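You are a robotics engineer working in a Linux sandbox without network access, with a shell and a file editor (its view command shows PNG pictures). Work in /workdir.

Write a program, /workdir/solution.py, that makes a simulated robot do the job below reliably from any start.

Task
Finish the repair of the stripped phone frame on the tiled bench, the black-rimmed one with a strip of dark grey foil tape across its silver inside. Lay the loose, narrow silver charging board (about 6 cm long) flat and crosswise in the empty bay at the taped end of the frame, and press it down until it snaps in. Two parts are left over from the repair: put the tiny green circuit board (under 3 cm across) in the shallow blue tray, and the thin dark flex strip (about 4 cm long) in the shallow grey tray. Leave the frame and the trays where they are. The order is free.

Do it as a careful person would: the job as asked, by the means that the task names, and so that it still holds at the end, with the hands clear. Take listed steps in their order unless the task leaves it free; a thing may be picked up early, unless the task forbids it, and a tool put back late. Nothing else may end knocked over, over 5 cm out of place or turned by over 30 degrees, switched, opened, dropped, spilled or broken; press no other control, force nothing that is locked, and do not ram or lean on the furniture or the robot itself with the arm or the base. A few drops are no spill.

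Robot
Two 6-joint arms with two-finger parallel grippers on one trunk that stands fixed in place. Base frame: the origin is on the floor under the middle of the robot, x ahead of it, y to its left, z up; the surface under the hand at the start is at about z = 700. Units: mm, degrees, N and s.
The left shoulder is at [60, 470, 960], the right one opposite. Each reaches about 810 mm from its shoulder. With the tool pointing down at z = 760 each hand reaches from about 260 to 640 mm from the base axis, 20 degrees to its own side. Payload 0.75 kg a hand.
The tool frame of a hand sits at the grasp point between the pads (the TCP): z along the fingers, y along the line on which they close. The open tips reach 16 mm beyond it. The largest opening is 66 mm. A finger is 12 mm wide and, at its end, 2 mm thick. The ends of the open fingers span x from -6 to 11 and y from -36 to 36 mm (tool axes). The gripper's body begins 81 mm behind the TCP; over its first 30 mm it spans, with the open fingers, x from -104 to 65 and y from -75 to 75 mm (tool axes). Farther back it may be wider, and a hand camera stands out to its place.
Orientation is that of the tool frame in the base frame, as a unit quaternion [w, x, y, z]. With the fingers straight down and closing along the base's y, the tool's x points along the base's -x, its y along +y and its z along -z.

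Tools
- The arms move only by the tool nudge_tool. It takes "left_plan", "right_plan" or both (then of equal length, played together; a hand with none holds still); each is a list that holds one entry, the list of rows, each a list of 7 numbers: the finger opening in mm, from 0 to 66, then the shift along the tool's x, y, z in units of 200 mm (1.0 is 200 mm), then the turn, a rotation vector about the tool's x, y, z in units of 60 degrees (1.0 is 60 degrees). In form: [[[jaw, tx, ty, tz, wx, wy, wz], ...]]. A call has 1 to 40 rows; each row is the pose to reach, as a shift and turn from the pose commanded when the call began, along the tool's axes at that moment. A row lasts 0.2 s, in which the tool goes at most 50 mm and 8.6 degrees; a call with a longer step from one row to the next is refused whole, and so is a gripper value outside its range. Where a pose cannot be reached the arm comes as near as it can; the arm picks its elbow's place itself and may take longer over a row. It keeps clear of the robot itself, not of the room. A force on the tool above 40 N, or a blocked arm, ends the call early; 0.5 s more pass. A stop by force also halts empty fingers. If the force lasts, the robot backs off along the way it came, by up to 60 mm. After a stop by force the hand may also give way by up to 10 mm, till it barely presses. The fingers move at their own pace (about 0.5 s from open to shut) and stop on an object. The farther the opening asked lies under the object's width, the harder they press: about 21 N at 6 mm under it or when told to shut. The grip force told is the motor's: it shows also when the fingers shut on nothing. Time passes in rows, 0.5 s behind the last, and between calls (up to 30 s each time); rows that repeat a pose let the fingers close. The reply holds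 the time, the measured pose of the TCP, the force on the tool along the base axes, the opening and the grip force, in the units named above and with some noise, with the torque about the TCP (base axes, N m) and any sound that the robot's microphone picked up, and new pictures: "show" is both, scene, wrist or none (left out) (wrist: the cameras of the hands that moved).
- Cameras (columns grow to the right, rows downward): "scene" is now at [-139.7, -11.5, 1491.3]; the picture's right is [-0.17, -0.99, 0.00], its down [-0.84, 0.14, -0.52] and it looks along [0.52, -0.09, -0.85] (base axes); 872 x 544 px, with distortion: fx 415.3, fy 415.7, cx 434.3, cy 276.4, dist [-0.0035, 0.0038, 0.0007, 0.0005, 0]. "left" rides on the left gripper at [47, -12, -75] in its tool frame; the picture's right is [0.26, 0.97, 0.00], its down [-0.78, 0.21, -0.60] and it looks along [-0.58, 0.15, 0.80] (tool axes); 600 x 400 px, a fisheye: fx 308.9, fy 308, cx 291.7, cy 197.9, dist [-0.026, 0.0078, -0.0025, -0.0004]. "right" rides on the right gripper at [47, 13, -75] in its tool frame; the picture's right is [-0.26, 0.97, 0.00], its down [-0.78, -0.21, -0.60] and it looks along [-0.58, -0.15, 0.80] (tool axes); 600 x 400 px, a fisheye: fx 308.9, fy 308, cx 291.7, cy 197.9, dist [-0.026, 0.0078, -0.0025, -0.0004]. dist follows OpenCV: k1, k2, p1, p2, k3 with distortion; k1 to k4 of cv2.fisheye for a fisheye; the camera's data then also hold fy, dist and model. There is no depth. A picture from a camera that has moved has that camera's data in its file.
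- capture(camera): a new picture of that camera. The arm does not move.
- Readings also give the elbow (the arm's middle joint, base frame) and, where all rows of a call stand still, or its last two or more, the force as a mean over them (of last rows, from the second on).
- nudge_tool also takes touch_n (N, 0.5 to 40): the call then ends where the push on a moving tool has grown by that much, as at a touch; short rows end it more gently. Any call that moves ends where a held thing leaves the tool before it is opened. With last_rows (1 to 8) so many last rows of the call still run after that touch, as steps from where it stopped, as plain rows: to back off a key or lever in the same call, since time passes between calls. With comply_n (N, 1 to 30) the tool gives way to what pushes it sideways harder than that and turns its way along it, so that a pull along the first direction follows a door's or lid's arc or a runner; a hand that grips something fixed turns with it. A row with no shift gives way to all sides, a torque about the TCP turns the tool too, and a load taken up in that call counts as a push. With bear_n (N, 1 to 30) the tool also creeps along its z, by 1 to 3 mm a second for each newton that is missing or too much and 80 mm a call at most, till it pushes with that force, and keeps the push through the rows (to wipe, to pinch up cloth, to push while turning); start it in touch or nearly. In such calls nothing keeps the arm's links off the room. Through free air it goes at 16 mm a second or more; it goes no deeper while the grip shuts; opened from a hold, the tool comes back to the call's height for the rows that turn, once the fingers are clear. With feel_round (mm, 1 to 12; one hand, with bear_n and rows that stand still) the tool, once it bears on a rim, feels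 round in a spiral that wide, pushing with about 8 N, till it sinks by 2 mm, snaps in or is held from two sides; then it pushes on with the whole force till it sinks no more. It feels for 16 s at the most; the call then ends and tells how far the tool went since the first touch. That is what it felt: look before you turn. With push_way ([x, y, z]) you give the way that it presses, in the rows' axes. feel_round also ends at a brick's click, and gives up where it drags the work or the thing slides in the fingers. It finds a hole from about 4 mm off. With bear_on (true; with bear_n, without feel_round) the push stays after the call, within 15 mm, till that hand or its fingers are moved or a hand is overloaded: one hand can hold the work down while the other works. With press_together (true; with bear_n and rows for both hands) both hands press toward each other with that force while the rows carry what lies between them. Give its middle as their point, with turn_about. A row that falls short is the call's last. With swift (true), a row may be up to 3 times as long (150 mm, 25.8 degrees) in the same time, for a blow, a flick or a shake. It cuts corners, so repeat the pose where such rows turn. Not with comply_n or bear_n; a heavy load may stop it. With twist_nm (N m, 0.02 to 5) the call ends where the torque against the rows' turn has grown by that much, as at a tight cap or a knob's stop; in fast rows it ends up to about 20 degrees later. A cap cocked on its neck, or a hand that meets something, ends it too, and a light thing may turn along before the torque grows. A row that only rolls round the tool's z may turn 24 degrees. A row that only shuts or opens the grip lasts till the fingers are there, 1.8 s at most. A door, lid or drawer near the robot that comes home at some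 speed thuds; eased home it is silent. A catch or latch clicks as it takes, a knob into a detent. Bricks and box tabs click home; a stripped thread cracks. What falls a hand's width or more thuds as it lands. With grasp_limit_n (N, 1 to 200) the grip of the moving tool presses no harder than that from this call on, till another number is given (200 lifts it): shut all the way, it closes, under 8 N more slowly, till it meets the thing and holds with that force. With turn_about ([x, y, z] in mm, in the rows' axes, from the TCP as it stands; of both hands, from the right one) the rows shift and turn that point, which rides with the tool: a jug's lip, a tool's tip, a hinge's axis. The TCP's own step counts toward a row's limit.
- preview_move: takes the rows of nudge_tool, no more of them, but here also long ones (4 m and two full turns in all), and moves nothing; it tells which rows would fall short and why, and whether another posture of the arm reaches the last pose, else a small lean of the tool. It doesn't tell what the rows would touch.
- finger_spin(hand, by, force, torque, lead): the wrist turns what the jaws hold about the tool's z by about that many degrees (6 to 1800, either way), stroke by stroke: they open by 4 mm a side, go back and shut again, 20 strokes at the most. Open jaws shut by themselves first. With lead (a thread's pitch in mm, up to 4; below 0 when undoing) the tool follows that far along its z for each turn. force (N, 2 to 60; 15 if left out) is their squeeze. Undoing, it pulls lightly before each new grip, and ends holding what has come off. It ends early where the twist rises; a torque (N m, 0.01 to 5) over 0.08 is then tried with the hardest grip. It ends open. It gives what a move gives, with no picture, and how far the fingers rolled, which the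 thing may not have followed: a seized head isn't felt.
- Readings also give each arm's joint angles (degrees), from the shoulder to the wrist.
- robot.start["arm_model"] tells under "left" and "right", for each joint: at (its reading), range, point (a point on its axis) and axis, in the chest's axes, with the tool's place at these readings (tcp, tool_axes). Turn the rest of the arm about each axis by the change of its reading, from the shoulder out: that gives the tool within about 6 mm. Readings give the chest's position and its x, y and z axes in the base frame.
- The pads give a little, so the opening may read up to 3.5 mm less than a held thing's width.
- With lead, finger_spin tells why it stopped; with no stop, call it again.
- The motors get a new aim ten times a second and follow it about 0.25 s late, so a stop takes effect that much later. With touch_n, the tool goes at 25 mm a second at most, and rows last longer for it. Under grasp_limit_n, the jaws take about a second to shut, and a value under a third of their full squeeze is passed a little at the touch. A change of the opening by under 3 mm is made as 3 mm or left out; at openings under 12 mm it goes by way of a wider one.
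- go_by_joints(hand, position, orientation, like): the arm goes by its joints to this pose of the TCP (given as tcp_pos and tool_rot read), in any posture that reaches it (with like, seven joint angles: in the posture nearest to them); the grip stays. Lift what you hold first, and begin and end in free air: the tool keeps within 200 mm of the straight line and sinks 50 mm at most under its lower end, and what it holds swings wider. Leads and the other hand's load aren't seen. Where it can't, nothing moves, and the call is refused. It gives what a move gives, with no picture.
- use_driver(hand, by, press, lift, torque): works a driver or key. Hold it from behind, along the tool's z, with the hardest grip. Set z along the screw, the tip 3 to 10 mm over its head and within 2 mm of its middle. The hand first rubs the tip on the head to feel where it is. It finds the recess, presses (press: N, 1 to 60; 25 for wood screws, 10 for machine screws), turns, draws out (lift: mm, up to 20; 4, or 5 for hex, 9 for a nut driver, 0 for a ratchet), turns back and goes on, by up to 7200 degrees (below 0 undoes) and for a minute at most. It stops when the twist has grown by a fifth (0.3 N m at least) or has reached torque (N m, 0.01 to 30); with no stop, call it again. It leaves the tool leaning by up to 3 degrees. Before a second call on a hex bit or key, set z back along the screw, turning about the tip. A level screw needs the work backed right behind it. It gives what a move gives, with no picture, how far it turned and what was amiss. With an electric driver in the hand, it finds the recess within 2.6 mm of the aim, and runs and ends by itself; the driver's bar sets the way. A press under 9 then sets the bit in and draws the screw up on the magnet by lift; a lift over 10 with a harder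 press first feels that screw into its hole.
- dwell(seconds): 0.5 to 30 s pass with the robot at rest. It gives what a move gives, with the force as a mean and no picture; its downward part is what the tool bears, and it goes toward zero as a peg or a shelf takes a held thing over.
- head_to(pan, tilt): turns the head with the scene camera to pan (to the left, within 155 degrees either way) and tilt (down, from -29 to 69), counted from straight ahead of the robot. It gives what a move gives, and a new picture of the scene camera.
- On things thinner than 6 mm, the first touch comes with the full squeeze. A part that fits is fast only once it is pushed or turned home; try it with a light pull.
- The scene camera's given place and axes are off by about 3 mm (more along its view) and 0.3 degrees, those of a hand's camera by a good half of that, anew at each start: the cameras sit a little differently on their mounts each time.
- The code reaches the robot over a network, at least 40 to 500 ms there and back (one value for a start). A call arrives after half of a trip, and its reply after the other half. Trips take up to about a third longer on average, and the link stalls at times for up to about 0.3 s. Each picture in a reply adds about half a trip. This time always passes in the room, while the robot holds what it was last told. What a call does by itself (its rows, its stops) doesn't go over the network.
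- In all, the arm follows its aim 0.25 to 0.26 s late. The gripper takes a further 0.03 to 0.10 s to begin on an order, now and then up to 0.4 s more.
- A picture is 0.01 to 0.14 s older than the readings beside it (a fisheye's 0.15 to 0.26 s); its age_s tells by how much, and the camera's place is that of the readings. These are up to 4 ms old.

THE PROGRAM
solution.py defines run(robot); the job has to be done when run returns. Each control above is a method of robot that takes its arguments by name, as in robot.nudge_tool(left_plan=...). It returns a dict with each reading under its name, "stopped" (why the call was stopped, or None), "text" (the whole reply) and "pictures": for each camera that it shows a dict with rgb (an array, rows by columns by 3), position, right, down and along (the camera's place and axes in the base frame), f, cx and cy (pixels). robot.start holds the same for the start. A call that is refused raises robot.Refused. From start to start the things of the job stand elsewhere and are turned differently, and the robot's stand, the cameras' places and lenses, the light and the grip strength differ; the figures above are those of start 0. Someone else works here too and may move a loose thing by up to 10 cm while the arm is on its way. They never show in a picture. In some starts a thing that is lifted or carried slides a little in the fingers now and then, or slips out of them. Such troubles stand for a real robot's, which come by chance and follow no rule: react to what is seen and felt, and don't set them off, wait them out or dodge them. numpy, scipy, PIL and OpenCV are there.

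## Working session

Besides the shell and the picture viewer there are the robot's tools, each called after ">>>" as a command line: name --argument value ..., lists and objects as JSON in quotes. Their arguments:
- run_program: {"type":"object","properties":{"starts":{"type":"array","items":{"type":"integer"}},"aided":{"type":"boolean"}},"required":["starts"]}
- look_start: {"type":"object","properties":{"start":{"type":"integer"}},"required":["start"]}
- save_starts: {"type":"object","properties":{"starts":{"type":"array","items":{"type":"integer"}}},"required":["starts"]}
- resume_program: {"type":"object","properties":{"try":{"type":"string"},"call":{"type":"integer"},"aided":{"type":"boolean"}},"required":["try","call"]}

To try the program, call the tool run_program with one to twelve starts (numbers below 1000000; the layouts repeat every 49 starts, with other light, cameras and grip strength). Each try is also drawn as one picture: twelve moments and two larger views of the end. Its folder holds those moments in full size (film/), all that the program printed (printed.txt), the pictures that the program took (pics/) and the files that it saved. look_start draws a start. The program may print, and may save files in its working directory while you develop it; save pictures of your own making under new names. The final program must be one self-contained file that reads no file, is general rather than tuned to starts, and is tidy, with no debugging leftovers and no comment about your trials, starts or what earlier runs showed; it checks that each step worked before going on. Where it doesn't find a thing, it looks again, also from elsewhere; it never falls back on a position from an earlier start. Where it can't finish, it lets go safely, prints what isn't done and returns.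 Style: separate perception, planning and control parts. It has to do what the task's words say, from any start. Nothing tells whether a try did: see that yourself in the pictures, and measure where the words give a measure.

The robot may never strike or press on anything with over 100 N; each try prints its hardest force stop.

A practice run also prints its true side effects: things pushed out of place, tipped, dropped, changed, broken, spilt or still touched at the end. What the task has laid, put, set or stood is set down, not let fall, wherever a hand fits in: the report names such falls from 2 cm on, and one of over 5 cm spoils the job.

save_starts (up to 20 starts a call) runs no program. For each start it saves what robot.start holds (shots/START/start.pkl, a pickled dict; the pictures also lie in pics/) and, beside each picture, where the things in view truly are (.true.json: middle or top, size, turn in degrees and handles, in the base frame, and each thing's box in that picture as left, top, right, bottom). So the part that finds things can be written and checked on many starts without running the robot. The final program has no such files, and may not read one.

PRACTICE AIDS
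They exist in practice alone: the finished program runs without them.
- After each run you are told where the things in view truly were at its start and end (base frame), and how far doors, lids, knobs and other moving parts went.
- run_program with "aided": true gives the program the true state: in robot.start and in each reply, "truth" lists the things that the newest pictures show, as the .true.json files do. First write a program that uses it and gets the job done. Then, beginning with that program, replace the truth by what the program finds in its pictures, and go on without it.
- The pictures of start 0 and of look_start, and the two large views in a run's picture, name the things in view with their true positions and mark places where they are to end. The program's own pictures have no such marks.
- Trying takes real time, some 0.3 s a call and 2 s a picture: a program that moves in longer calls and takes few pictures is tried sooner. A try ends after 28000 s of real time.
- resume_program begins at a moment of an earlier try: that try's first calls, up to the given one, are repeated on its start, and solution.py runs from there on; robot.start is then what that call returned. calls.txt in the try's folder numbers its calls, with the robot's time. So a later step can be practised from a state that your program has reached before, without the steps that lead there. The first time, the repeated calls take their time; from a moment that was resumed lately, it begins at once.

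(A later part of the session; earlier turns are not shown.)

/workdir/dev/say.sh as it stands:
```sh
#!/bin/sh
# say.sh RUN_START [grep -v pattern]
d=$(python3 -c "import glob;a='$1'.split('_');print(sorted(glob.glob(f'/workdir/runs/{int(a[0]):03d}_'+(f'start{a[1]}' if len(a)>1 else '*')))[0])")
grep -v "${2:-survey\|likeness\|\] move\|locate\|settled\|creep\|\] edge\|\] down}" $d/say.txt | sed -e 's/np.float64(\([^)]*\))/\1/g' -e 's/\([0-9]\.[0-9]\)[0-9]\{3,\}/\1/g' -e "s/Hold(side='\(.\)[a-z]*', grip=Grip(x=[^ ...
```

```bash
cd /workdir/dev; for s in 2 9 12 15 16 17 18 49; do echo "== $s"; grep "SOUND\|\] pressed\|on end\|inspect" ../runs/038_start$s/say.txt | sed -e "s/Hold(side='\(.\)[a-z]*', grip=Grip(x=\([^,]*\), y=[^,]*, z=[^,]*, yaw=\([^,]*\),[^)]*)/\1 x\2 g\3/" -e 's/  */ /g' | cut -c1-175 | head -11; done
```

```text
== 2
[6] inspect [ 92.18 -160.18 -1.5 ] -165.16
[52] SOUND ['heard: snap']
[52] pressed [-0.04 -0.44 0.01 0.33 0.52 -0.13] [ 2. 2.9 -0.4] T 0.1 -0.2 z[702.0, 706.0] yaw-2.0 tilt0 [('near', -0.0)]
[56] inspect [ 0.38 -0.17 0.57] -0.34
[65] on end r x-26.0 g90.0, flip=0.0, lean=5) -49.0 0.0 0.02 0.06 [-6.77 -6.6 4.06] T 0.1 -0.2 z[702.0, 706.0] yaw-1.0 tilt0 [('near', -0.0), ('far ', -0.0)]
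[69] pressed end -0.14 [-0.22 -1.45] [2.5 3.2 3. ] T 0.1 -0.2 z[701.0, 706.0] yaw-1.0 tilt0 [('near', -0.0), ('far ', 0.2)]
[78] on end r x26.0 g90.0, flip=0.0, lean=5) 49.0 0.0 0.32 0.15 [ 0.29 -0.13 4.35] T 0.1 -0.2 z[702.0, 706.0] yaw-2.0 tilt0 [('far ', -0.0), ('near', -0.0)]
[82] pressed end -0.24 [-0.49 -0.79] [8.5 9.5 1.4] T 0.1 -0.2 z[701.0, 706.0] yaw-2.0 tilt1 [('far ', -0.0), ('near', 0.3)]
== 9
[6] inspect [105.23 52.81 -1.5 ] -58.35
[41] SOUND ['heard: snap']
[42] pressed [ 1.13 1.35 -0.27 0.79 -1.03 -0.2 ] [3.5 1.9 2.3] T -0.8 -0.6 z[702.0, 706.0] yaw-1.0 tilt0 [('near', -0.0)]
[46] inspect [ 0.17 -0.12 0.4 ] -0.84
[54] on end r x-26.0 g90.0, flip=0.0, lean=5) -49.0 0.0 -0.38 2.07 [-3.05 -4.69 7.29] T 0.6 0.1 z[702.0, 706.0] yaw-1.0 tilt0 [('near', -0.0), ('far ', -0.0)]
[58] pressed end 2.07 [-1.25 -1.82] [2.6 2.5 0.9] T 0.6 0.1 z[702.0, 706.0] yaw-1.0 tilt0 [('near', -0.0), ('far ', -0.0)]
[68] on end r x26.0 g90.0, flip=0.0, lean=5) 49.0 0.0 -0.13 0.34 [-3.42 -4.41 4.91] T 0.1 1.0 z[702.0, 706.0] yaw-2.0 tilt0 [('far ', -0.0), ('near', 0.1)]
[72] pressed end -0.15 [-1. -1.] [6.2 7.7 1.8] T 0.1 1.0 z[701.0, 706.0] yaw-2.0 tilt1 [('far ', -0.0), ('near', 0.4)]
[82] on end r x-26.0 g90.0, flip=0.0, lean=5) -49.0 0.0 -0.27 1.67 [-3.4 -3.94 7.32] T -0.8 -0.6 z[702.0, 706.0] yaw-1.0 tilt0 [('near', -0.0), ('far ', -0.0)]
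[86] pressed end 1.77 [-0.79 -1.3 ] [1.4 2. 2.5] T -0.8 -0.6 z[702.0, 706.0] yaw-1.0 tilt0 [('near', -0.0), ('far ', -0.0)]
[197] inspect [ 0.24 0.03 -0.38] -1.19
== 12
[6] inspect [ 60.93 101.44 -1.5 ] -46.48
[44] inspect [44.4 76.47 -1.5 ] -28.37
[80] inspect [41.04 74.57 -1.5 ] -34.21
[123] SOUND ['heard: snap']
[124] pressed [-0.17 0.59 0.14 0.17 -0.01 0.13] [-1.8 -2.2 1.9] T -0.5 0.1 z[702.0, 706.0] yaw-1.0 tilt0 []
[128] inspect [0.3 0.01 0.1 ] -0.45
[143] on end r x-26.0 g90.0, flip=0.0, lean=5) -49.0 0.0 0.49 1.76 [-6.86 -6.95 4.88] T -0.5 1.2 z[702.0, 706.0] yaw-1.0 tilt0 [('near', -0.0), ('far ', -0.0)]
[147] pressed end 1.76 [-1.11 -0.95] [6.2 6.5 2.9] T -0.5 1.2 z[702.0, 706.0] yaw-1.0 tilt0 [('near', -0.0), ('far ', -0.0)]
[161] on end r x25.5 g0.0, flip=0.0, lean=10) 25.5 26.0 1.68 1.45 [-2.35 -1.97 3.1 ] T -0.5 -1.3 z[702.0, 706.0] yaw0.0 tilt0 [('far ', -0.0), ('near', -0.0)]
[165] pressed end 1.54 [-0.27 -0.15] [7.5 8.1 1.3] T -0.5 0.1 z[702.0, 706.0] yaw0.0 tilt0 [('far ', 0.7), ('near', -0.0)]
[189] on end r x-25.5 g0.0, flip=0.0, lean=10) -49.0 0.0 0.87 0.75 [-0.22 -0.61 5.57] T 0.2 -0.7 z[702.0, 706.0] yaw-1.0 tilt0 [('near', -0.0)]
== 15
[6] inspect [ 60.91 -60.85 -1.5 ] -97.91
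[61] SOUND ['heard: snap']
[62] pressed [ 0.38 0.98 -0.18 -0.9 0.73 0.12] [-3.5 -3.8 0.3] T -0.1 -0.3 z[702.0, 706.0] yaw-1.0 tilt0 []
[66] inspect [ 0.23 -0.01 0.34] -0.27
[74] on end r x-26.0 g90.0, flip=0.0, lean=5) -49.0 0.0 -0.03 1.75 [-3.71 -5.46 6.68] T -0.1 -0.3 z[702.0, 706.0] yaw-1.0 tilt0 [('near', -0.0), ('far ', -0.0)]
[78] pressed end 1.85 [ 0.17 -0.37] [-0.5 -0.7 1.3] T -0.1 -0.3 z[702.0, 706.0] yaw0.0 tilt0 [('near', -0.0), ('far ', -0.0)]
[91] on end r x26.0 g90.0, flip=0.0, lean=0) 49.0 0.0 -0.37 0.26 [ -5.86 -11.66 5.8 ] T -0.1 -0.3 z[702.0, 706.0] yaw-1.0 tilt0 [('far ', -0.0), ('near', 0.0)]
[95] pressed end -0.24 [-0.24 -0.25] [-2.5 -5.2 3.1] T -0.0 0.7 z[701.0, 706.0] yaw-1.0 tilt0 [('far ', -0.0), ('near', 0.2)]
[103] on end r x-26.0 g90.0, flip=0.0, lean=0) -49.0 0.0 -0.26 0.35 [-5.21 -7.38 5.94] T -0.1 -0.3 z[702.0, 706.0] yaw0.0 tilt0 [('near', -0.0), ('far ', 0.1)]
[108] pressed end -0.14 [-0.55 -0.34] [0.9 1.1 4.3] T -0.1 -0.3 z[701.0, 706.0] yaw0.0 tilt1 [('near', -0.0), ('far ', 0.4)]
== 16
[6] inspect [160.59 -19.18 -1.5 ] -97.91
[79] pressed [ 0.15 -0.07 -1.77 1.57 -0.59 0.04] [ 6.7 7.9 -0.5] T 0.1 -0.5 z[701.0, 711.0] yaw0.0 tilt9 []
[83] inspect [0.24 0.04 2.35] 1.26
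[103] on end r x-26.0 g90.0, flip=0.0, lean=-10) -49.0 0.0 -0.27 -0.04 [1.93 1.77 4.49] T 0.2 0.5 z[701.0, 709.0] yaw1.0 tilt3 [('near', -0.0)]
[107] pressed end 0.07 [-1.61 -0.78] [-7.1 -7.4 1.9] T -0.8 0.6 z[701.0, 708.0] yaw1.0 tilt3 [('near', -0.0)]
[124] SOUND ['heard: snap']
[124] on end r x26.0 g90.0, flip=0.0, lean=-15) 0.0 26.0 -0.03 -0.04 [4.39 6.47 3.65] T 0.2 0.5 z[702.0, 706.0] yaw0.0 tilt0 []
[128] pressed end -0.3 [-1.3 -1.86] [5.8 8.2 1.9] T 0.2 0.5 z[701.0, 706.0] yaw0.0 tilt1 []
== 17
[6] inspect [ 73.27 -208.57 -1.5 ] -157.25
[37] inspect [ 67.37 -213. -1.5 ] -163.05
[67] inspect [ 28.2 -54.56 1.88] 47.53
[102] SOUND ['heard: snap']
[103] pressed [ 0.63 1.01 0.12 -1.61 -1.01 0.13] [-4.8 -3.3 -0.1] T 0.1 -0.4 z[701.0, 707.0] yaw1.0 tilt4 []
[107] inspect [ 0.19 -0.05 0.36] 0.1
[115] on end r x-26.0 g90.0, flip=0.0, lean=-5) -49.0 0.0 0.36 -0.06 [-3.13 -2.6 6.07] T 0.1 -0.4 z[702.0, 706.0] yaw1.0 tilt0 [('near', -0.0)]
[119] pressed end 0.04 [-0.05 0.06] [-5.5 -3.5 2.4] T 0.1 -0.4 z[702.0, 706.0] yaw0.0 tilt0 [('near', -0.0)]
[127] on end r x26.0 g90.0, flip=0.0, lean=-5) 49.0 0.0 0.64 0.07 [-3.17 -2.66 6.32] T 0.1 -0.4 z[702.0, 706.0] yaw0.0 tilt0 [('far ', -0.0), ('near', 0.0)]
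[131] pressed end -0.54 [0.39 0.22] [-0.7 -1.2 3.2] T 0.1 -0.4 z[701.0, 706.0] yaw0.0 tilt1 [('far ', -0.0), ('near', 0.3)]
== 18
[6] inspect [-70.68 22.89 -1.5 ] 12.86
[59] SOUND ['heard: snap']
[60] pressed [1.09 0.83 0.65 0.34 0.82 0.6 ] [ 4.9 5.3 -0.8] T -0.1 -0.1 z[702.0, 706.0] yaw-1.0 tilt0 []
[64] inspect [ 0.24 -0.02 -0.05] -0.38
[81] on end r x-26.0 g90.0, flip=0.0, lean=15) -49.0 0.0 -0.0 -0.25 [-4.19 -5.29 4.17] T -0.1 -0.1 z[702.0, 706.0] yaw-1.0 tilt0 [('near', -0.0), ('far ', 0.1)]
[85] pressed end -0.55 [-0.7 0.21] [ 9.1 12. 0.9] T -0.1 -0.1 z[701.0, 706.0] yaw-1.0 tilt1 [('near', -0.0), ('far ', 0.3)]
[95] inspect [ 0.55 0.34 -0.5 ] -1.09
[108] on end r x-26.0 g90.0, flip=0.0, lean=15) -49.0 0.0 0.6 0.55 [0.42 1.41 2.09] T -0.1 -0.1 z[702.0, 706.0] yaw-1.0 tilt0 [('near', -0.0), ('far ', -0.0)]
[112] pressed end 1.75 [-2.12 -1.04] [-13.6 -17.4 4.2] T -0.1 -0.1 z[702.0, 706.0] yaw-1.0 tilt0 [('near', -0.0), ('far ', -0.0)]
[122] inspect [ 0.27 0.13 -0.25] -1.35
[135] on end r x-26.0 g90.0, flip=0.0, lean=15) -49.0 0.0 0.69 1.35 [-0.84 -1.98 2.3 ] T -0.1 -0.1 z[702.0, 706.0] yaw-1.0 tilt0 [('near', -0.0), ('far ', -0.0)]
== 49
[6] inspect [ 76.7 -25.13 -1.5 ] -86.04
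[53] pressed [ 0.98 -0.9 -2.14 -2.02 -0.32 -0.43] [-10.5 16.1 2.4] T -0.5 -0.2 z[702.0, 710.0] yaw0.0 tilt8 [('far ', 0.2)]
[59] inspect [-0.1 0.01 2.9 ] -0.41
[70] on end l x-26.0 g90.0, flip=0.0, lean=-30) 0.0 26.0 -0.61 3.5 [ 0.7 -1.29 4.63] T -0.5 -1.1 z[701.0, 709.0] yaw-1.0 tilt3 []
[72] SOUND ['heard: snap']
[73] pressed end 0.17 [-0.08 0.16] [-7.5 13.8 5.4] T -0.5 -0.1 z[702.0, 706.0] yaw-1.0 tilt0 []
[93] on end l x26.0 g90.0, flip=0.0, lean=-15) 49.0 0.0 -0.75 -0.11 [ 5.3 -7.17 1.88] T 0.5 0.9 z[702.0, 706.0] yaw-1.0 tilt0 [('far ', -0.0)]
[97] pressed end 0.8 [-2.88 2.26] [-1.5 2.4 2.8] T 0.5 0.9 z[702.0, 706.0] yaw-1.0 tilt0 [('far ', -0.0)]
```

```bash
cd /workdir/dev; ./say.sh 38_12 "\] move\|settled\|creep\|\] edge \|\] down\|survey\|\] press \|lower\|pinch" | awk 'NR>=1' | grep -n "" | sed -n '1,200p' | cut -d: -f2- | awk -F'[][]' '$2>=165 && $2<=300' | cut -c1-200 | head -70
```

```text
[165] pressed end 1.54 [-0.27 -0.15] [7.5 8.1 1.3] T -0.5 0.1 z[702.0, 706.0] yaw0.0 tilt0 [('far ', 0.7), ('near', -0.0)]
[168] likeness phone frame [(0.55, 497, -129, 317), (0.48, 495, -129, 137), (0.0, 469, -155, 0), (0.0, 469, -155, 0)]
[168] locate 0 phone frame(496.3,-129.0,317.0) seen 0.85 matched 0.79 [-2.9 -2.15 -0.62] [0.35 0.12 0.21]
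[168] saw phone frame(496.3,-129.0,317.0) err(0.3,-1.0,-0)
[189] on end r g0.0 w0.0, flip=0.0, lean=10) -49.0 0.0 0.87 0.75 [-0.22 -0.61 5.57] T 0.2 -0.7 z[702.0, 706.0] yaw-1.0 tilt0 [('near', -0.0)]
[194] pressed end 0.34 [-0.45 0.33] [5.1 4.2 4.9] T 0.2 -0.7 z[701.0, 706.0] yaw-1.0 tilt1 [('near', -0.0)]
[197] likeness phone frame [(0.62, 498, -129, 317), (0.42, 520, -149, 137), (0.29, 484, -141, 132), (0.15, 518, -109, 124)]
[197] locate 0 phone frame(496.7,-127.6,316.6) seen 0.74 matched 0.71 [-3.77 -2.12 -1.54] [0.24 0.19 0.19]
[197] saw phone frame(496.7,-127.6,316.6) err(-0.3,-0.6,-0)
[203] on end r g0.0 w0.0, flip=0.0, lean=10) 25.5 26.0 1.52 1.54 [-1.12 -1.22 2.36] T 0.2 -0.7 z[702.0, 706.0] yaw-1.0 tilt0 [('far ', -0.0), ('near', -0.0)]
[208] pressed end 1.24 [-1.37 -0.38] [15.1 13.9 1.4] T -0.5 0.1 z[702.0, 706.0] yaw-1.0 tilt0 [('far ', 1.0), ('near', -0.0)]
[209] TROUBLE Trouble('an end of the charging board stands too high')
[212] likeness charging board [(0.42, 466, -104, 226), (0.41, 466, -104, 48), (0.41, 545, -176, 223), (0.41, 527, -114, 319)]
[212] locate 0 charging board(450.9,-84.2,46.3) seen 1.0 matched 0.81 [-5.92 -2. -1.62] [1.01 0.66 0.65]
[212] likeness phone frame [(0.77, 497, -126, 317), (0.56, 497, -126, 137), (0.54, 441, -74, 137), (0.3, 559, -86, 140)]
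[212] locate 0 phone frame(496.3,-126.8,317.2) seen 0.89 matched 0.91 [-1.88 -2.33 -0.93] [0.75 0.25 0.36]
[212] track None
[217] likeness charging board [(0.45, 497, -164, 319), (0.45, 509, -177, 134), (0.43, 497, -164, 141), (0.41, 484, -152, 141)]
[217] locate 0 charging board(552.0,-272.1,281.5) seen 1.0 matched 0.52 [ 5.93 -1.61 -3.58] [2.2 1.05 0.9 ]
[217] likeness charging board [(0.44, 508, -177, 137), (0.44, 497, -166, 319), (0.4, 486, -156, 141), (0.39, 468, -225, 192)]
[217] locate 0 charging board(552.7,-270.5,281.4) seen 1.0 matched 0.49 [ 6.6 -1.29 -4.33] [2.53 1.25 1.03]
[219] likeness charging board [(0.39, 598, -558, 357), (0.38, 584, -556, 353), (0.37, 611, -559, 0), (0.35, 354, -549, 353)]
[219] locate 0 charging board(477.6,-432.6,10.5) seen 1.0 matched 0.26 [-6.17 -2.96 -0.02] [1.79 1.77 1.18]
[219] likeness charging board [(0.43, 595, -556, 357), (0.4, 390, -536, 178), (0.4, 582, -555, 353), (0.39, 597, -557, 178)]
[219] locate 0 charging board(482.8,-431.5,11.0) seen 1.0 matched 0.26 [-2.34 -2.85 -0.85] [2. 1.87 1.76]
[224] likeness charging board [(0.4, 577, -556, 353), (0.38, 600, -558, 0), (0.37, 595, -558, 178), (0.36, 385, -537, 178)]
[224] locate 0 charging board(486.6,-431.2,12.0) seen 1.0 matched 0.28 [-0.6 -2.55 -1.64] [2.03 1.99 1.14]
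[224] likeness charging board [(0.45, 598, -557, 0), (0.43, 576, -555, 357), (0.41, 385, -536, 178), (0.4, 593, -556, 178)]
[224] locate 0 charging board(599.5,-556.1,-1.3) seen 0.63 matched 0.44 [-2.37 -2.29 -0.26] [4.8 1.97 1.61]
[226] likeness charging board [(0.46, 510, -178, 134), (0.46, 497, -164, 319), (0.43, 488, -156, 141), (0.4, 510, -176, 319)]
[226] locate 0 charging board(554.3,-273.2,281.7) seen 1.0 matched 0.5 [ 7.21 -1.2 -4.08] [4.48 1.99 1.78]
[226] likeness charging board [(0.46, 509, -178, 137), (0.44, 497, -166, 319), (0.41, 488, -158, 141), (0.38, 527, -223, 288)]
[226] locate 0 charging board(554.4,-272.7,281.5) seen 1.0 matched 0.54 [ 7.85 -0.8 -4.46] [4.65 2.01 1.84]
[228] likeness charging board [(0.38, 283, -257, 267), (0.34, 282, -272, 271), (0.32, 282, -273, 89), (0.32, 316, -321, 72)]
[228] locate 0 charging board(300.1,-320.8,7.8) seen 1.0 matched 0.05 [-3.31 -2.31 -0.71] [4.75 2.64 3.06]
[230] likeness charging board [(0.46, 489, -435, 10), (0.45, 506, -432, 10), (0.42, 524, -428, 192), (0.4, 501, -433, 189)]
[230] locate 0 charging board(488.6,-427.6,10.4) seen 0.75 matched 0.62 [-6.54 -0.56 0.69] [6.03 1.92 2.31]
[230] likeness charging board [(0.53, 505, -431, 10), (0.5, 488, -434, 10), (0.47, 506, -431, 189), (0.46, 522, -428, 189)]
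[230] locate 0 charging board(486.9,-428.0,10.5) seen 0.78 matched 0.65 [-5.58 -0.84 0.44] [6.19 2.02 2.52]
[232] likeness charging board [(0.4, 283, -56, 264), (0.36, 420, -290, 281), (0.33, 418, -283, 103), (0.33, 279, -282, 271)]
[232] locate 0 charging board(306.2,-159.3,-2.3) seen 1.0 matched 0.09 [-3.28 -2.9 1.21] [7.93 2.98 3.08]
[234] likeness charging board [(0.42, 487, -78, 319), (0.4, 500, -90, 319), (0.4, 466, -105, 48), (0.39, 490, -80, 137)]
[234] locate 0 charging board(486.0,-159.0,-13.4) seen 1.0 matched 0.16 [ 3.44 -4.84 -1.89] [3.27 2.43 1.81]
[234] likeness phone frame [(0.69, 498, -128, 317), (0.55, 522, -150, 137), (0.44, 442, -76, 137), (0.41, 464, -96, 317)]
[234] locate 0 phone frame(496.7,-127.1,317.0) seen 0.78 matched 0.84 [-1.43 -2.19 -0.41] [0.67 0.2 0.35]
[234] track None
[236] likeness charging board [(0.35, 183, -22, 103), (0.35, 169, -23, 14), (0.32, 431, -129, 319), (0.32, 344, 21, 0)]
[236] locate 0 charging board(300.0,0.4,1.0) seen 1.0 matched 0.02 [-1.45 -2.21 -0.39] [3.06 1.17 1.24]
[238] likeness charging board [(0.48, 546, -116, 137), (0.44, 464, -104, 226), (0.44, 509, -82, 137), (0.43, 464, -104, 48)]
[238] locate 0 charging board(544.9,-113.7,136.7) seen 0.4 matched 0.69 [-0.84 -2.65 -0.88] [3.93 1.58 1.43]
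[240] likeness charging board [(0.46, 472, -99, 48), (0.45, 489, -79, 315), (0.44, 500, -90, 137), (0.43, 472, -99, 226)]
[240] locate 0 charging board(545.5,-111.1,136.1) seen 1.0 matched 0.29 [-0.42 -2.58 -1.04] [4.03 1.48 1.5 ]
[240] likeness phone frame [(0.72, 499, -127, 317), (0.54, 521, -149, 137), (0.43, 443, -75, 137), (0.39, 543, -73, 317)]
[240] locate 0 phone frame(496.8,-126.7,317.0) seen 0.87 matched 0.88 [-1.25 -2.24 -0.38] [0.31 0.24 0.27]
[240] track None
[245] likeness charging board [(0.34, 184, 145, 240), (0.34, 235, 189, 281), (0.33, 183, 143, 58), (0.33, 386, 173, 216)]
[245] locate 0 charging board(300.0,158.4,0.8) seen 1.0 matched 0.02 [-3.71 5.6 -1.54] [3.29 1.54 1.77]
[248] likeness charging board [(0.37, 507, 31, 353), (0.33, 352, 45, 357), (0.33, 385, 43, 357), (0.31, 367, 44, 357)]
[248] locate 0 charging board(474.5,162.3,4.9) seen 1.0 matched 0.07 [-3.6 5.57 -2.26] [4.16 1.84 1.99]
[248] likeness charging board [(0.43, 482, 95, 271), (0.41, 482, 108, 267), (0.39, 482, 82, 271), (0.39, 542, 46, 175)]
[248] locate 0 charging board(484.7,165.9,1.0) seen 1.0 matched 0.05 [-3.98 4.87 -1.13] [4.56 2.02 2.11]
[251] likeness charging board [(0.42, 179, 247, 69), (0.37, 223, 300, 288), (0.36, 174, 234, 69), (0.36, 210, 331, 312)]
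[251] locate 0 charging board(309.9,321.6,-2.9) seen 1.0 matched 0.08 [-4.21 5.31 -0. ] [5.49 2.3 2.4 ]
[254] likeness charging board [(0.31, 611, 271, 10), (0.3, 587, 215, 178), (0.3, 590, 215, 357), (0.28, 573, 216, 178)]
[254] locate 0 charging board(480.0,320.0,0.0) seen 1.0 matched 0.0 [-3.7 5.51 -1.55] [6.22 2.84 2.94]
[254] TROUBLE Trouble('the charging board is nowhere to be seen')
[258] likeness charging board [(0.42, 465, -104, 226), (0.41, 465, -104, 48), (0.39, 525, -115, 319), (0.37, 542, -178, 223)]
[258] locate 0 charging board(449.8,-84.9,45.8) seen 1.0 matched 0.8 [-4.08 -2.25 -0.54] [0.93 0.6 0.59]
[258] likeness phone frame [(0.78, 495, -127, 317), (0.57, 495, -127, 137), (0.54, 441, -75, 137), (0.29, 555, -87, 137)]
[258] locate 0 phone frame(496.1,-127.6,316.9) seen 0.88 matched 0.86 [-0.68 -2.56 -0.61] [0.72 0.22 0.36]
```

```bash
cd /workdir/dev; grep -h "edge likeness" -A1 ../runs/038_start{9,12,17,18}/say.txt | grep -v "^--" | paste - - | cut -c1-230 | sed 's/  */ /g' | head -32
```

```text
[46] edge likeness [(0.66, 359, -87, 56), (0.65, 359, -87, 58), (0.47, 360, -87, 60), (0.46, 360, -88, 54)]	[46] track (array([ 0.13, -0.05, -0.6 , 0.89, 0.88, 2.09]), np.float64(1.0), np.float64(0.7244094488188977))
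[89] edge likeness [(0.42, 360, -83, 58), (0.39, 359, -82, 52), (0.39, 359, -82, 54), (0.37, 361, -83, 56)]	[89] track None
[101] edge likeness [(0.35, 470, -149, 60), (0.35, 470, -148, 58), (0.33, 402, -139, 328), (0.32, 406, -142, 330)]	[101] track None
[111] edge likeness [(0.45, 362, -83, 58), (0.43, 361, -83, 56), (0.36, 362, -83, 60), (0.34, 360, -83, 54)]	[111] track None
[129] edge likeness [(0.41, 361, -82, 58), (0.4, 359, -82, 54), (0.39, 361, -83, 56), (0.38, 359, -82, 52)]	[129] track None
[153] edge likeness [(0.38, 361, -84, 56), (0.36, 360, -82, 52), (0.32, 360, -89, 238), (0.32, 401, -140, 326)]	[153] track None
[155] edge likeness [(0.44, 363, -83, 56), (0.42, 363, -83, 58), (0.39, 363, -83, 54), (0.33, 368, -85, 70)]	[155] track None
[173] edge likeness [(0.42, 361, -83, 56), (0.4, 360, -82, 52), (0.36, 359, -87, 232), (0.36, 359, -88, 234)]	[173] track None
[192] edge likeness [(0.37, 362, -84, 56), (0.34, 361, -83, 52), (0.33, 364, -84, 60), (0.32, 364, -84, 58)]	[192] track None
[194] edge likeness [(0.49, 363, -82, 56), (0.43, 363, -82, 54), (0.42, 363, -82, 58), (0.34, 362, -81, 52)]	[194] track (array([-0.04, 0.12, -0.42, -3.44, -0.49, -0.35]), np.float64(0.8031496062992126), np.float64(0.754901960784
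[197] edge likeness [(0.57, 361, -83, 56), (0.46, 359, -82, 52), (0.45, 359, -88, 234), (0.42, 361, -83, 58)]	[197] track (array([ 0.3 , -0.16, -1.38, 1.62, -0.5 , 0.39]), np.float64(1.0), np.float64(0.6377952755905512))
[242] edge likeness [(0.42, 363, -81, 56), (0.39, 362, -80, 52), (0.36, 363, -81, 54), (0.36, 361, -80, 50)]	[242] track None
[256] edge likeness [(0.35, 473, -149, 56), (0.34, 473, -149, 58), (0.32, 466, -115, 144), (0.3, 472, -149, 236)]	[256] track None
[264] edge likeness [(0.52, 365, -80, 56), (0.48, 365, -80, 54), (0.4, 366, -80, 58), (0.36, 364, -79, 52)]	[264] track (array([ 0.08, 0.12, -0.52, -3.07, -1.08, -0.66]), np.float64(0.905511811023622), np.float64(0.60869565217391
[267] edge likeness [(0.57, 363, -81, 56), (0.45, 361, -80, 52), (0.43, 360, -85, 234), (0.42, 363, -81, 58)]	[267] track (array([ 0.17, -0.06, -1.83, -0.73, -1.14, 0.18]), np.float64(1.0), np.float64(0.6692913385826772))
[316] edge likeness [(0.4, 364, -80, 54), (0.39, 364, -80, 56), (0.38, 363, -79, 50), (0.37, 363, -79, 52)]	[316] track None
[340] edge likeness [(0.53, 366, -79, 56), (0.5, 366, -79, 54), (0.37, 366, -79, 58), (0.36, 371, -82, 68)]	[340] track (array([-0.07, 0.32, -0.63, -3.1 , -0.1 , -0.72]), np.float64(0.9291338582677166), np.float64(0.6949152542372
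[343] edge likeness [(0.56, 364, -79, 56), (0.47, 364, -79, 54), (0.43, 362, -78, 52), (0.42, 361, -83, 234)]	[343] track (array([ 0.48, 0.07, -1.5 , 1.02, -0.83, -0.17]), np.float64(1.0), np.float64(0.6220472440944882))
[128] edge likeness [(0.69, 451, -86, 46), (0.59, 451, -86, 48), (0.56, 451, -85, 44), (0.39, 453, -88, 220)]	[128] track (array([ 0.22, 0.7 , -0.9 , 0.59, 0.93, 0.93]), np.float64(1.0), np.float64(0.7559055118110236))
[212] edge likeness [(0.45, 450, -84, 46), (0.41, 449, -83, 42), (0.36, 453, -93, 48), (0.35, 449, -83, 40)]	[212] track None
[234] edge likeness [(0.4, 545, -172, 46), (0.38, 545, -172, 48), (0.35, 511, -104, 136), (0.34, 484, -152, 316)]	[234] track None
[240] edge likeness [(0.39, 451, -84, 46), (0.38, 544, -172, 226), (0.37, 451, -85, 44), (0.36, 545, -171, 48)]	[240] track None
[258] edge likeness [(0.47, 450, -85, 46), (0.41, 449, -84, 42), (0.37, 449, -84, 40), (0.35, 453, -94, 48)]	[258] track None
[280] edge likeness [(0.4, 545, -172, 46), (0.35, 544, -172, 48), (0.34, 504, -98, 136), (0.33, 545, -137, 134)]	[280] track None
[286] edge likeness [(0.39, 544, -173, 226), (0.37, 544, -173, 46), (0.34, 453, -84, 44), (0.34, 481, -148, 316)]	[286] track None
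[304] edge likeness [(0.45, 451, -85, 46), (0.42, 450, -84, 42), (0.41, 449, -84, 40), (0.37, 451, -86, 44)]	[304] track None
[326] edge likeness [(0.43, 545, -173, 46), (0.36, 545, -173, 226), (0.34, 504, -98, 136), (0.34, 545, -173, 48)]	[326] track None
[332] edge likeness [(0.49, 453, -83, 46), (0.4, 452, -82, 44), (0.36, 545, -171, 226), (0.35, 452, -82, 42)]	[332] track (array([-0.46, 0.29, -0.9 , -4.8 , -2.7 , -1.31]), np.float64(0.7637795275590551), np.float64(0.80412371134
[65] edge likeness [(0.63, 353, -135, 204), (0.57, 353, -134, 206), (0.47, 352, -134, 202), (0.45, 406, -79, 158)]	[65] track (array([ 0.73, -0.26, 0.15, -2.69, -3.89, 1.21]), np.float64(1.0), np.float64(0.7480314960629921))
[67] edge likeness [(0.66, 354, -135, 204), (0.62, 353, -135, 206), (0.42, 406, -79, 158), (0.42, 353, -135, 202)]	[67] track (array([ 1. , -0.23, 0.88, -2.75, -4.11, 1.16]), np.float64(1.0), np.float64(0.8110236220472441))
[69] edge likeness [(0.67, 351, -134, 206), (0.66, 352, -134, 208), (0.5, 352, -135, 204), (0.44, 351, -133, 210)]	[69] track (array([-1.04, -0.37, 1.48, -0.72, -3.63, -0.28]), np.float64(1.0), np.float64(0.7165354330708661))
[71] edge likeness [(0.68, 351, -135, 208), (0.65, 351, -135, 206), (0.52, 351, -136, 204), (0.44, 351, -135, 210)]	[71] track (array([-0.74, 0.29, -1.1 , 0.37, -5.91, -0.92]), np.float64(1.0), np.float64(0.7165354330708661))
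```

```bash
cd /workdir/dev; ./say.sh 38_12 "\] move\|creep\|\] edge \|survey\|\] press \|lower\|likeness\|locate" | awk -F'[][]' '$2>=10 && $2<=112' | cut -c1-170; echo; ./say.sh 38_17 "\] move\|creep\|\] edge \|survey\|\] press \|lower\|likeness\|locate\|settled" | awk -F'[][]' '$2>=10 && $2<=92' | cut -c1-170
```

```text
[13] saw charging board(421.6,30.8,-0.1) err(1.6,0.8,-0)
[16] saw charging board(421.9,30.0,-0.0) err(1.9,0.0,-0)
[18] saw charging board(421.7,30.2,-0.0) err(1.7,0.2,-0)
[23] settled 5 [-0.38 -0.11 -0.62 0.11 -0.23 -0.18]
[24] saw charging board(422.0,30.4,-0.0) err(2.0,0.4,-0)
[25] down [ 0.36 -0.2 1.58] [-0.01 0.2 -0.05] [-2.38 -3.37 3.55]
[26] pinch 704.27
[28] pinch 702.76
[30] grip 7.5 22.1 T(419.0,31.0,702.0,y0,t0)
[31] grip 7.5 23.1 T(418.0,31.0,712.0,y0,t1)
[32] track (array([ 0.2 , 0.5 , 0.23, -1.16, -0.55, -0.34]), 0.7, 0.8)
[34] STOPPED stopped in row 7 (right hand): the held thing left the tool; the commanded pose is now the measured one
[35] TROUBLE Trouble('the right arm was stopped: stopped in row 7 (right hand): the held thing left the tool; the commanded pose is now the measured one')
[44] found charging board(424.7,-1.2,18.1) ['err(4.7,-31.2,18)', 'err(-0.3,-0.2,0)']
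[44] inspect [44.4 76.47 -1.5 ] -28.37
[44] PLAN 10.74 False r g90.0 w8.2, flip=0.0, lean=20) charging board(449.6,-86.0,406.5)
[47] saw charging board(428.3,0.1,18.0) err(3.3,1.1,-0)
[50] saw charging board(427.7,-0.0,17.8) err(2.7,1.0,-0)
[52] saw charging board(427.4,-0.2,17.8) err(2.4,0.8,-0)
[57] settled 5 [-0.47 0.12 -0.24 -0.07 -0.33 0.04]
[58] saw charging board(427.7,-0.5,17.6) err(2.7,0.5,-0)
[59] down [ 1.28 -0.35 -0.36] [-0.14 -0.04 -0.16] [9.14 8.9 1.66]
[60] pinch 702.62
[62] pinch 702.7
[64] grip 7.5 23.4 T(427.0,-2.0,702.0,y19,t0)
[65] grip 7.5 23.0 T(427.0,-3.0,713.0,y19,t0)
[66] track (array([ 0.38, -1.33, 0.07, -1.39, 0.33, 1.38]), 0.8, 0.7)
[67] STOPPED stopped in row 5 (right hand): the held thing left the tool; the commanded pose is now the measured one
[68] TROUBLE Trouble('the right arm was stopped: stopped in row 5 (right hand): the held thing left the tool; the commanded pose is now the measured one')
[80] found charging board(423.8,-4.9,12.3) ['err(-1.2,-0.9,-1)', 'err(-1.2,-0.9,-1)']
[80] inspect [41.04 74.57 -1.5 ] -34.21
[80] PLAN 8.91 False r g90.0 w8.2, flip=0.0, lean=15) charging board(449.6,-86.0,406.5)
[83] saw charging board(426.9,-3.3,12.5) err(1.9,0.7,-1)
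[86] saw charging board(426.4,-3.4,12.5) err(1.4,0.6,-0)
[88] saw charging board(426.2,-3.4,12.5) err(1.2,0.6,-1)
[93] settled 5 [-0.5 0.06 -1.07 0.34 -0.11 0.01]
[94] saw charging board(426.0,-3.3,12.5) err(1.0,0.7,-0)
[95] down [ 0.33 -0.32 -0.29] [ 0.08 -0.05 0.03] [-6.35 -6.7 2.83]
[96] pinch 701.88
[98] pinch 701.88
[100] grip 7.5 23.1 T(425.0,-4.0,702.0,y12,t0)
[101] grip 7.5 23.1 T(425.0,-5.0,711.0,y12,t0)
[102] track (array([ 2.08, 0.24, -0. , -0.93, -0.84, -0.72]), 0.8, 0.8)
[105] grip 7.5 22.7 T(449.0,-87.0,728.0,y48,t0)
[105] track (array([ 2.07, 0.02, -0.01, -0.67, -0.17, 0.44]), 0.8, 0.8)
[105] saw phone frame(498.0,-125.6,316.5) err(1.0,1.4,-0)
[105] over bay [-2.85 0.02 24.14] 0.74 T 0.1 -3.5 z[726.0, 730.0] yaw1.0 tilt0 [('near', -0.0), ('far ', -0.0)]
[107] grip 7.5 22.5 T(452.0,-85.0,716.0,y47,t0)
[107] track (array([ 0.06, -0.11, 0.11, -0.48, 0.29, 0.26]), 0.8, 0.7)
[107] saw phone frame(497.9,-125.7,316.5) err(0.9,1.3,-1)
[107] over bay [ 0.73 -0.64 12.24] 0.27 T 0.9 0.0 z[714.0, 718.0] yaw0.0 tilt0 []
[108] settled 1 [ 0.09 0.64 -0.12 0.5 -0.18 -0.04]

[11] saw charging board(372.9,23.7,0.4) err(2.9,-6.3,0)
[13] saw charging board(372.9,24.1,0.3) err(2.9,-5.9,0)
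[22] saw charging board(373.1,23.8,0.3) err(3.1,-6.2,0)
[23] down [-0.1 -0.2 1.46] [-0.03 -0.06 -0.06] [-11.69 -14.98 4.18]
[24] pinch 703.73
[26] pinch 703.43
[28] grip 1.8 0.1 T(369.0,30.0,702.0,y-1,t0)
[28] TROUBLE Trouble('the fingers do not hold the charging board')
[37] found charging board(371.2,35.8,354.2) ['err(2.2,5.8,-5)', 'err(2.2,5.8,-5)']
[37] inspect [ 67.37 -213. -1.5 ] -163.05
[37] PLAN 7.01 False r g90.0 w8.2, flip=0.0, lean=15) charging board(350.9,-186.7,157.3)
[42] saw charging board(371.6,23.6,-0.4) err(2.6,-6.4,1)
[44] saw charging board(371.7,24.0,-0.2) err(2.7,-6.0,1)
[46] saw charging board(371.6,24.0,-0.2) err(2.6,-6.0,1)
[49] saw charging board(371.8,24.0,-0.2) err(2.8,-6.0,1)
[50] down [ 0.31 0.14 -0.16] [-0.01 -0.18 0.11] [6.54 8.89 1.27]
[51] pinch 702.21
[53] pinch 702.21
[55] grip 7.5 15.2 T(369.0,30.0,702.0,y-1,t0)
[56] grip 7.5 15.2 T(369.0,29.0,713.0,y-1,t0)
[57] track (array([ 2.29, -0.25, 0.18, -1.2 , 0.47, 0.03]), 0.8, 0.8)
[59] STOPPED stopped in row 33 (right hand): the held thing left the tool; the commanded pose is now the measured one
[60] TROUBLE Trouble('the right arm was stopped: stopped in row 33 (right hand): the held thing left the tool; the commanded pose is now the measured one')
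[65] track (array([ 0.73, -0.26, 0.15, -2.69, -3.89, 1.21]), 1.0, 0.7)
[67] track (array([ 1. , -0.23, 0.88, -2.75, -4.11, 1.16]), 1.0, 0.8)
[67] found charging board(352.6,-135.2,-154.7) ['err(-16.4,-165.2,-154)', 'err(0.6,-5.2,-1)']
[67] inspect [ 28.2 -54.56 1.88] 47.53
[67] PLAN 1.88 False r g90.0 w8.2, flip=0.0, lean=-5) charging board(358.0,-196.4,157.7)
[69] saw phone frame(381.8,-135.5,67.8) err(0.8,-3.5,-1)
[69] track (array([-1.04, -0.37, 1.48, -0.72, -3.63, -0.28]), 1.0, 0.7)
[69] saw charging board(351.9,-133.4,-154.3) err(-0.1,-3.4,-0)
[71] saw phone frame(382.0,-136.4,67.6) err(1.0,-4.4,-1)
[71] track (array([-0.74, 0.29, -1.1 , 0.37, -5.91, -0.92]), 1.0, 0.7)
[71] saw charging board(351.6,-135.4,-154.9) err(-0.4,-5.4,-1)
[78] down [1.14 1.49 3.81] [ 0.18 -0.08 0.08] [-6.33 -6.59 10.01]
[79] pinch 706.95
[81] pinch 706.85
[83] grip 7.8 14.9 T(350.0,-130.0,707.0,y-155,t7)
[84] grip 7.8 15.0 T(350.0,-130.0,719.0,y-155,t7)
[85] track (array([ 0.46, -0.47, 1.03, -2.37, -1.64, -0.22]), 0.8, 0.7)
[87] grip 7.8 14.7 T(357.0,-192.0,725.0,y158,t5)
[87] track (array([-0.14, -0.13, 0.71, -3.25, -1.74, -0.13]), 0.8, 0.8)
[87] saw phone frame(383.7,-137.1,67.4) err(2.7,-5.1,-2)
[87] over bay [ 0.81 2.62 20.94] 0.01 T -2.1 0.9 z[721.0, 729.0] yaw-1.0 tilt5 [('far ', -0.0)]
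[89] grip 7.8 14.8 T(358.0,-191.0,715.0,y158,t5)
[89] track (array([-0.16, -0.11, 0.5 , -3.15, -1.94, -0.29]), 0.8, 0.8)
[89] saw phone frame(383.8,-137.4,67.3) err(2.8,-5.4,-2)
[89] over bay [-0.22 0.84 10.89] -0.31 T -0.8 0.3 z[711.0, 719.0] yaw-1.0 tilt5 []
```

```bash
cd /workdir/dev; ./say.sh 38_18 "\] move\|creep\|\] edge \|survey\|\] press \|lower\|settled\|down" | awk -F'[][]' '$2>=295 && $2<=365' | cut -c1-170
```

```text
[300] likeness flex strip [(0.88, 477, -350, 0), (0.58, 476, -350, 180), (0.57, 487, -351, 180), (0.53, 468, -350, 0)]
[300] locate 0 flex strip(476.2,-350.2,-1.2) seen 1.0 matched 0.87 [-1.31 1.28 -2.41] [0.84 1.62 0.86]
[300] saw flex strip(476.2,-350.2,-1.2) err(1.2,-4.2,-2)
[306] likeness green board [(0.88, 333, 205, 47), (0.31, 343, 200, 224), (0.29, 341, 213, 319), (0.28, 340, 197, 124)]
[306] locate 0 green board(334.4,204.6,45.1) seen 1.0 matched 0.88 [-0.68 -0.23 -1.6 ] [0.6 1.7 1.56]
[306] saw green board(334.4,204.6,45.1) err(-0.6,6.6,-1)
[306] SHOVE l g0.0 w22.6, flip=180.0, lean=0.0) green board(334.8,202.2,180.0)
[308] likeness green board [(0.7, 337, 208, 47), (0.29, 340, 206, 148), (0.26, 348, 200, 153), (0.24, 344, 216, 319)]
[308] locate 0 green board(337.4,207.3,45.8) seen 1.0 matched 0.63 [ 0.7 -0.85 -2.04] [0.4 1.05 0.96]
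[308] likeness green board [(0.41, 340, 208, 142), (0.38, 337, 209, 313), (0.2, 332, 210, 207), (0.2, 348, 199, 53)]
[308] locate 0 green board(337.4,207.3,45.8) seen 1.0 matched 0.63 [ 0.7 -0.85 -2.04] [0.4 1.05 0.96]
[308] TROUBLE Lost('the green board is not where it was')
[311] likeness green board [(0.78, 333, 208, 47), (0.3, 227, 206, 0), (0.28, 227, 198, 0), (0.28, 422, 97, 177)]
[311] locate 0 green board(334.9,205.8,45.9) seen 1.0 matched 0.86 [ 0.67 -1.38 -2.1 ] [1.49 1.18 1.19]
[313] likeness green board [(0.76, 336, 207, 47), (0.34, 232, 173, 266), (0.31, 229, 181, 0), (0.3, 416, 225, 271)]
[313] locate 0 green board(335.9,207.2,46.0) seen 1.0 matched 0.77 [ 0.58 -0.77 -2.07] [0.72 0.79 0.82]
[313] likeness green board [(0.46, 229, 171, 0), (0.44, 339, 207, 142), (0.39, 337, 206, 12), (0.38, 230, 175, 260)]
[313] locate 0 green board(335.9,207.2,46.0) seen 1.0 matched 0.77 [ 0.58 -0.77 -2.07] [0.72 0.79 0.82]
[313] found green board(335.9,207.2,46.0) ['err(0.9,9.2,-0)', 'err(0.9,9.2,-0)']
[315] likeness green board [(0.87, 335, 203, 47), (0.31, 345, 199, 224), (0.28, 343, 212, 319), (0.28, 342, 195, 124)]
[315] locate 0 green board(334.8,203.7,45.8) seen 1.0 matched 0.89 [-1.36 -0.69 -2.16] [0.36 1.22 1.09]
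[315] saw green board(334.8,203.7,45.8) err(-0.2,5.7,-0)
[315] SHOVE l g0.0 w22.6, flip=180.0, lean=0.0) green board(335.3,201.3,180.0)
[317] likeness green board [(0.63, 337, 208, 47), (0.29, 341, 206, 148), (0.27, 345, 216, 319), (0.26, 349, 199, 153)]
[317] locate 0 green board(337.5,207.0,46.4) seen 1.0 matched 0.63 [ 0.81 -1.02 -2.95] [0.37 1.06 0.85]
[317] likeness green board [(0.38, 337, 209, 313), (0.38, 341, 208, 142), (0.24, 333, 210, 207), (0.23, 333, 211, 71)]
[317] locate 0 green board(337.5,207.0,46.4) seen 1.0 matched 0.63 [ 0.81 -1.02 -2.95] [0.37 1.06 0.85]
[317] TROUBLE Lost('the green board is not where it was')
[320] likeness green board [(0.78, 335, 208, 47), (0.34, 231, 199, 266), (0.28, 229, 207, 0), (0.27, 426, 96, 177)]
[320] locate 0 green board(336.1,206.1,46.3) seen 1.0 matched 0.86 [ 0.31 -1.45 -2.67] [1.44 1.19 1.18]
[322] likeness green board [(0.75, 336, 207, 47), (0.32, 233, 175, 271), (0.3, 208, 158, 230), (0.28, 215, 167, 230)]
[322] locate 0 green board(336.1,207.2,46.0) seen 1.0 matched 0.83 [ 0.52 -0.9 -2.47] [0.65 0.8 0.8 ]
[322] found green board(336.1,207.2,46.0) ['err(1.1,9.2,0)', 'err(1.1,9.2,0)']
[324] likeness green board [(0.88, 335, 203, 47), (0.3, 345, 199, 224), (0.28, 343, 212, 319), (0.28, 342, 195, 124)]
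[324] locate 0 green board(334.9,203.5,46.3) seen 1.0 matched 0.85 [-1.31 -0.94 -2.23] [0.38 1.23 1.11]
[324] saw green board(334.9,203.5,46.3) err(-0.1,5.5,0)
[324] SHOVE l g0.0 w22.6, flip=180.0, lean=0.0) green board(335.3,201.1,180.0)
[326] likeness green board [(0.65, 338, 207, 47), (0.32, 347, 199, 142), (0.28, 345, 215, 319), (0.24, 338, 208, 177)]
[326] locate 0 green board(337.7,207.2,46.3) seen 1.0 matched 0.67 [ 0.49 -1.4 -2.57] [0.35 1. 0.75]
[326] likeness green board [(0.38, 338, 208, 313), (0.36, 341, 208, 142), (0.25, 347, 200, 53), (0.23, 333, 209, 212)]
[326] locate 0 green board(337.7,207.2,46.3) seen 1.0 matched 0.67 [ 0.49 -1.4 -2.57] [0.35 1. 0.75]
[326] saw green board(337.7,207.2,46.3) err(2.7,9.2,0)
[332] shoved green board(335.3,201.1,180.0) err(1.3,1.1,0)
[333] likeness green board [(0.87, 335, 204, 183), (0.3, 324, 203, 94), (0.27, 335, 215, 266), (0.24, 322, 215, 6)]
[333] locate 0 green board(334.5,203.9,180.5) seen 1.0 matched 0.8 [ 0.65 -0.65 -2.16] [0.29 0.98 0.74]
[333] saw green board(334.5,203.9,180.5) err(0.5,3.9,1)
[333] SHOVE l g-180.5 w0.0, flip=0, lean=-12) green board(277.5,203.9,180.5)
[335] likeness green board [(0.86, 335, 202, 183), (0.29, 323, 202, 94), (0.28, 335, 212, 260), (0.28, 331, 212, 0)]
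[335] locate 0 green board(333.3,201.7,180.3) seen 1.0 matched 0.78 [-1.5 -0.47 -2.16] [0.28 0.99 0.8 ]
[335] saw green board(333.3,201.7,180.3) err(-0.7,1.7,0)
[341] touch z -0.52
[342] shoved green board(277.3,204.1,180.3) err(-0.7,2.1,1)
[344] likeness green board [(0.85, 279, 204, 183), (0.32, 268, 204, 94), (0.27, 280, 214, 254), (0.25, 275, 214, 0)]
[344] locate 0 green board(278.7,204.3,179.5) seen 1.0 matched 0.8 [-0.94 -0.32 -1.93] [0.42 0.84 0.63]
[344] saw green board(278.7,204.3,179.5) err(0.7,2.3,0)
[344] EDGE 243.26 lean -12.0 inside 35.41 T(278.0,202.0,701.0,y179,t0)
[344] SHOVE l g-179.4 w0.0, flip=0.0, lean=-12.0) green board(256.5,204.3,179.5)
[351] touch z -0.02
[352] shoved green board(255.5,204.3,179.5) err(-0.5,3.3,-1)
[353] likeness green board [(0.84, 256, 203, 177), (0.38, 244, 204, 83), (0.35, 244, 215, 6), (0.3, 253, 214, 0)]
[353] locate 0 green board(256.2,203.6,179.4) seen 1.0 matched 0.86 [-1.24 -0.12 -1.94] [0.25 0.74 0.5 ]
[353] saw green board(256.2,203.6,179.4) err(0.2,2.6,-1)
[353] EDGE 241.5 lean -12.0 inside 14.67 T(256.0,201.0,701.0,y-180,t0)
[353] SHOVE l g-179.4 w0.0, flip=0.0, lean=-12.0) green board(246.7,203.6,179.4)
[359] touch z -0.51
[360] shoved green board(246.9,203.7,179.4) err(-0.1,2.7,0)
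[362] likeness green board [(0.87, 247, 204, 177), (0.36, 245, 204, 35), (0.28, 234, 208, 65), (0.25, 241, 196, 165)]
[362] locate 0 green board(246.6,203.2,179.3) seen 0.64 matched 0.75 [-1.17 -0.26 -1.78] [0.4 0.73 0.49]
[362] likeness green board [(0.5, 247, 205, 148), (0.38, 245, 205, 283), (0.35, 248, 201, 47), (0.25, 237, 205, 224)]
[362] locate 0 green board(246.6,203.2,179.3) seen 0.64 matched 0.75 [-1.17 -0.26 -1.78] [0.4 0.73 0.49]
[362] saw green board(246.6,203.2,179.3) err(-0.4,2.2,0)
[362] EDGE 241.06 lean -12.0 inside 5.55 T(247.0,201.0,701.0,y179,t0)
```

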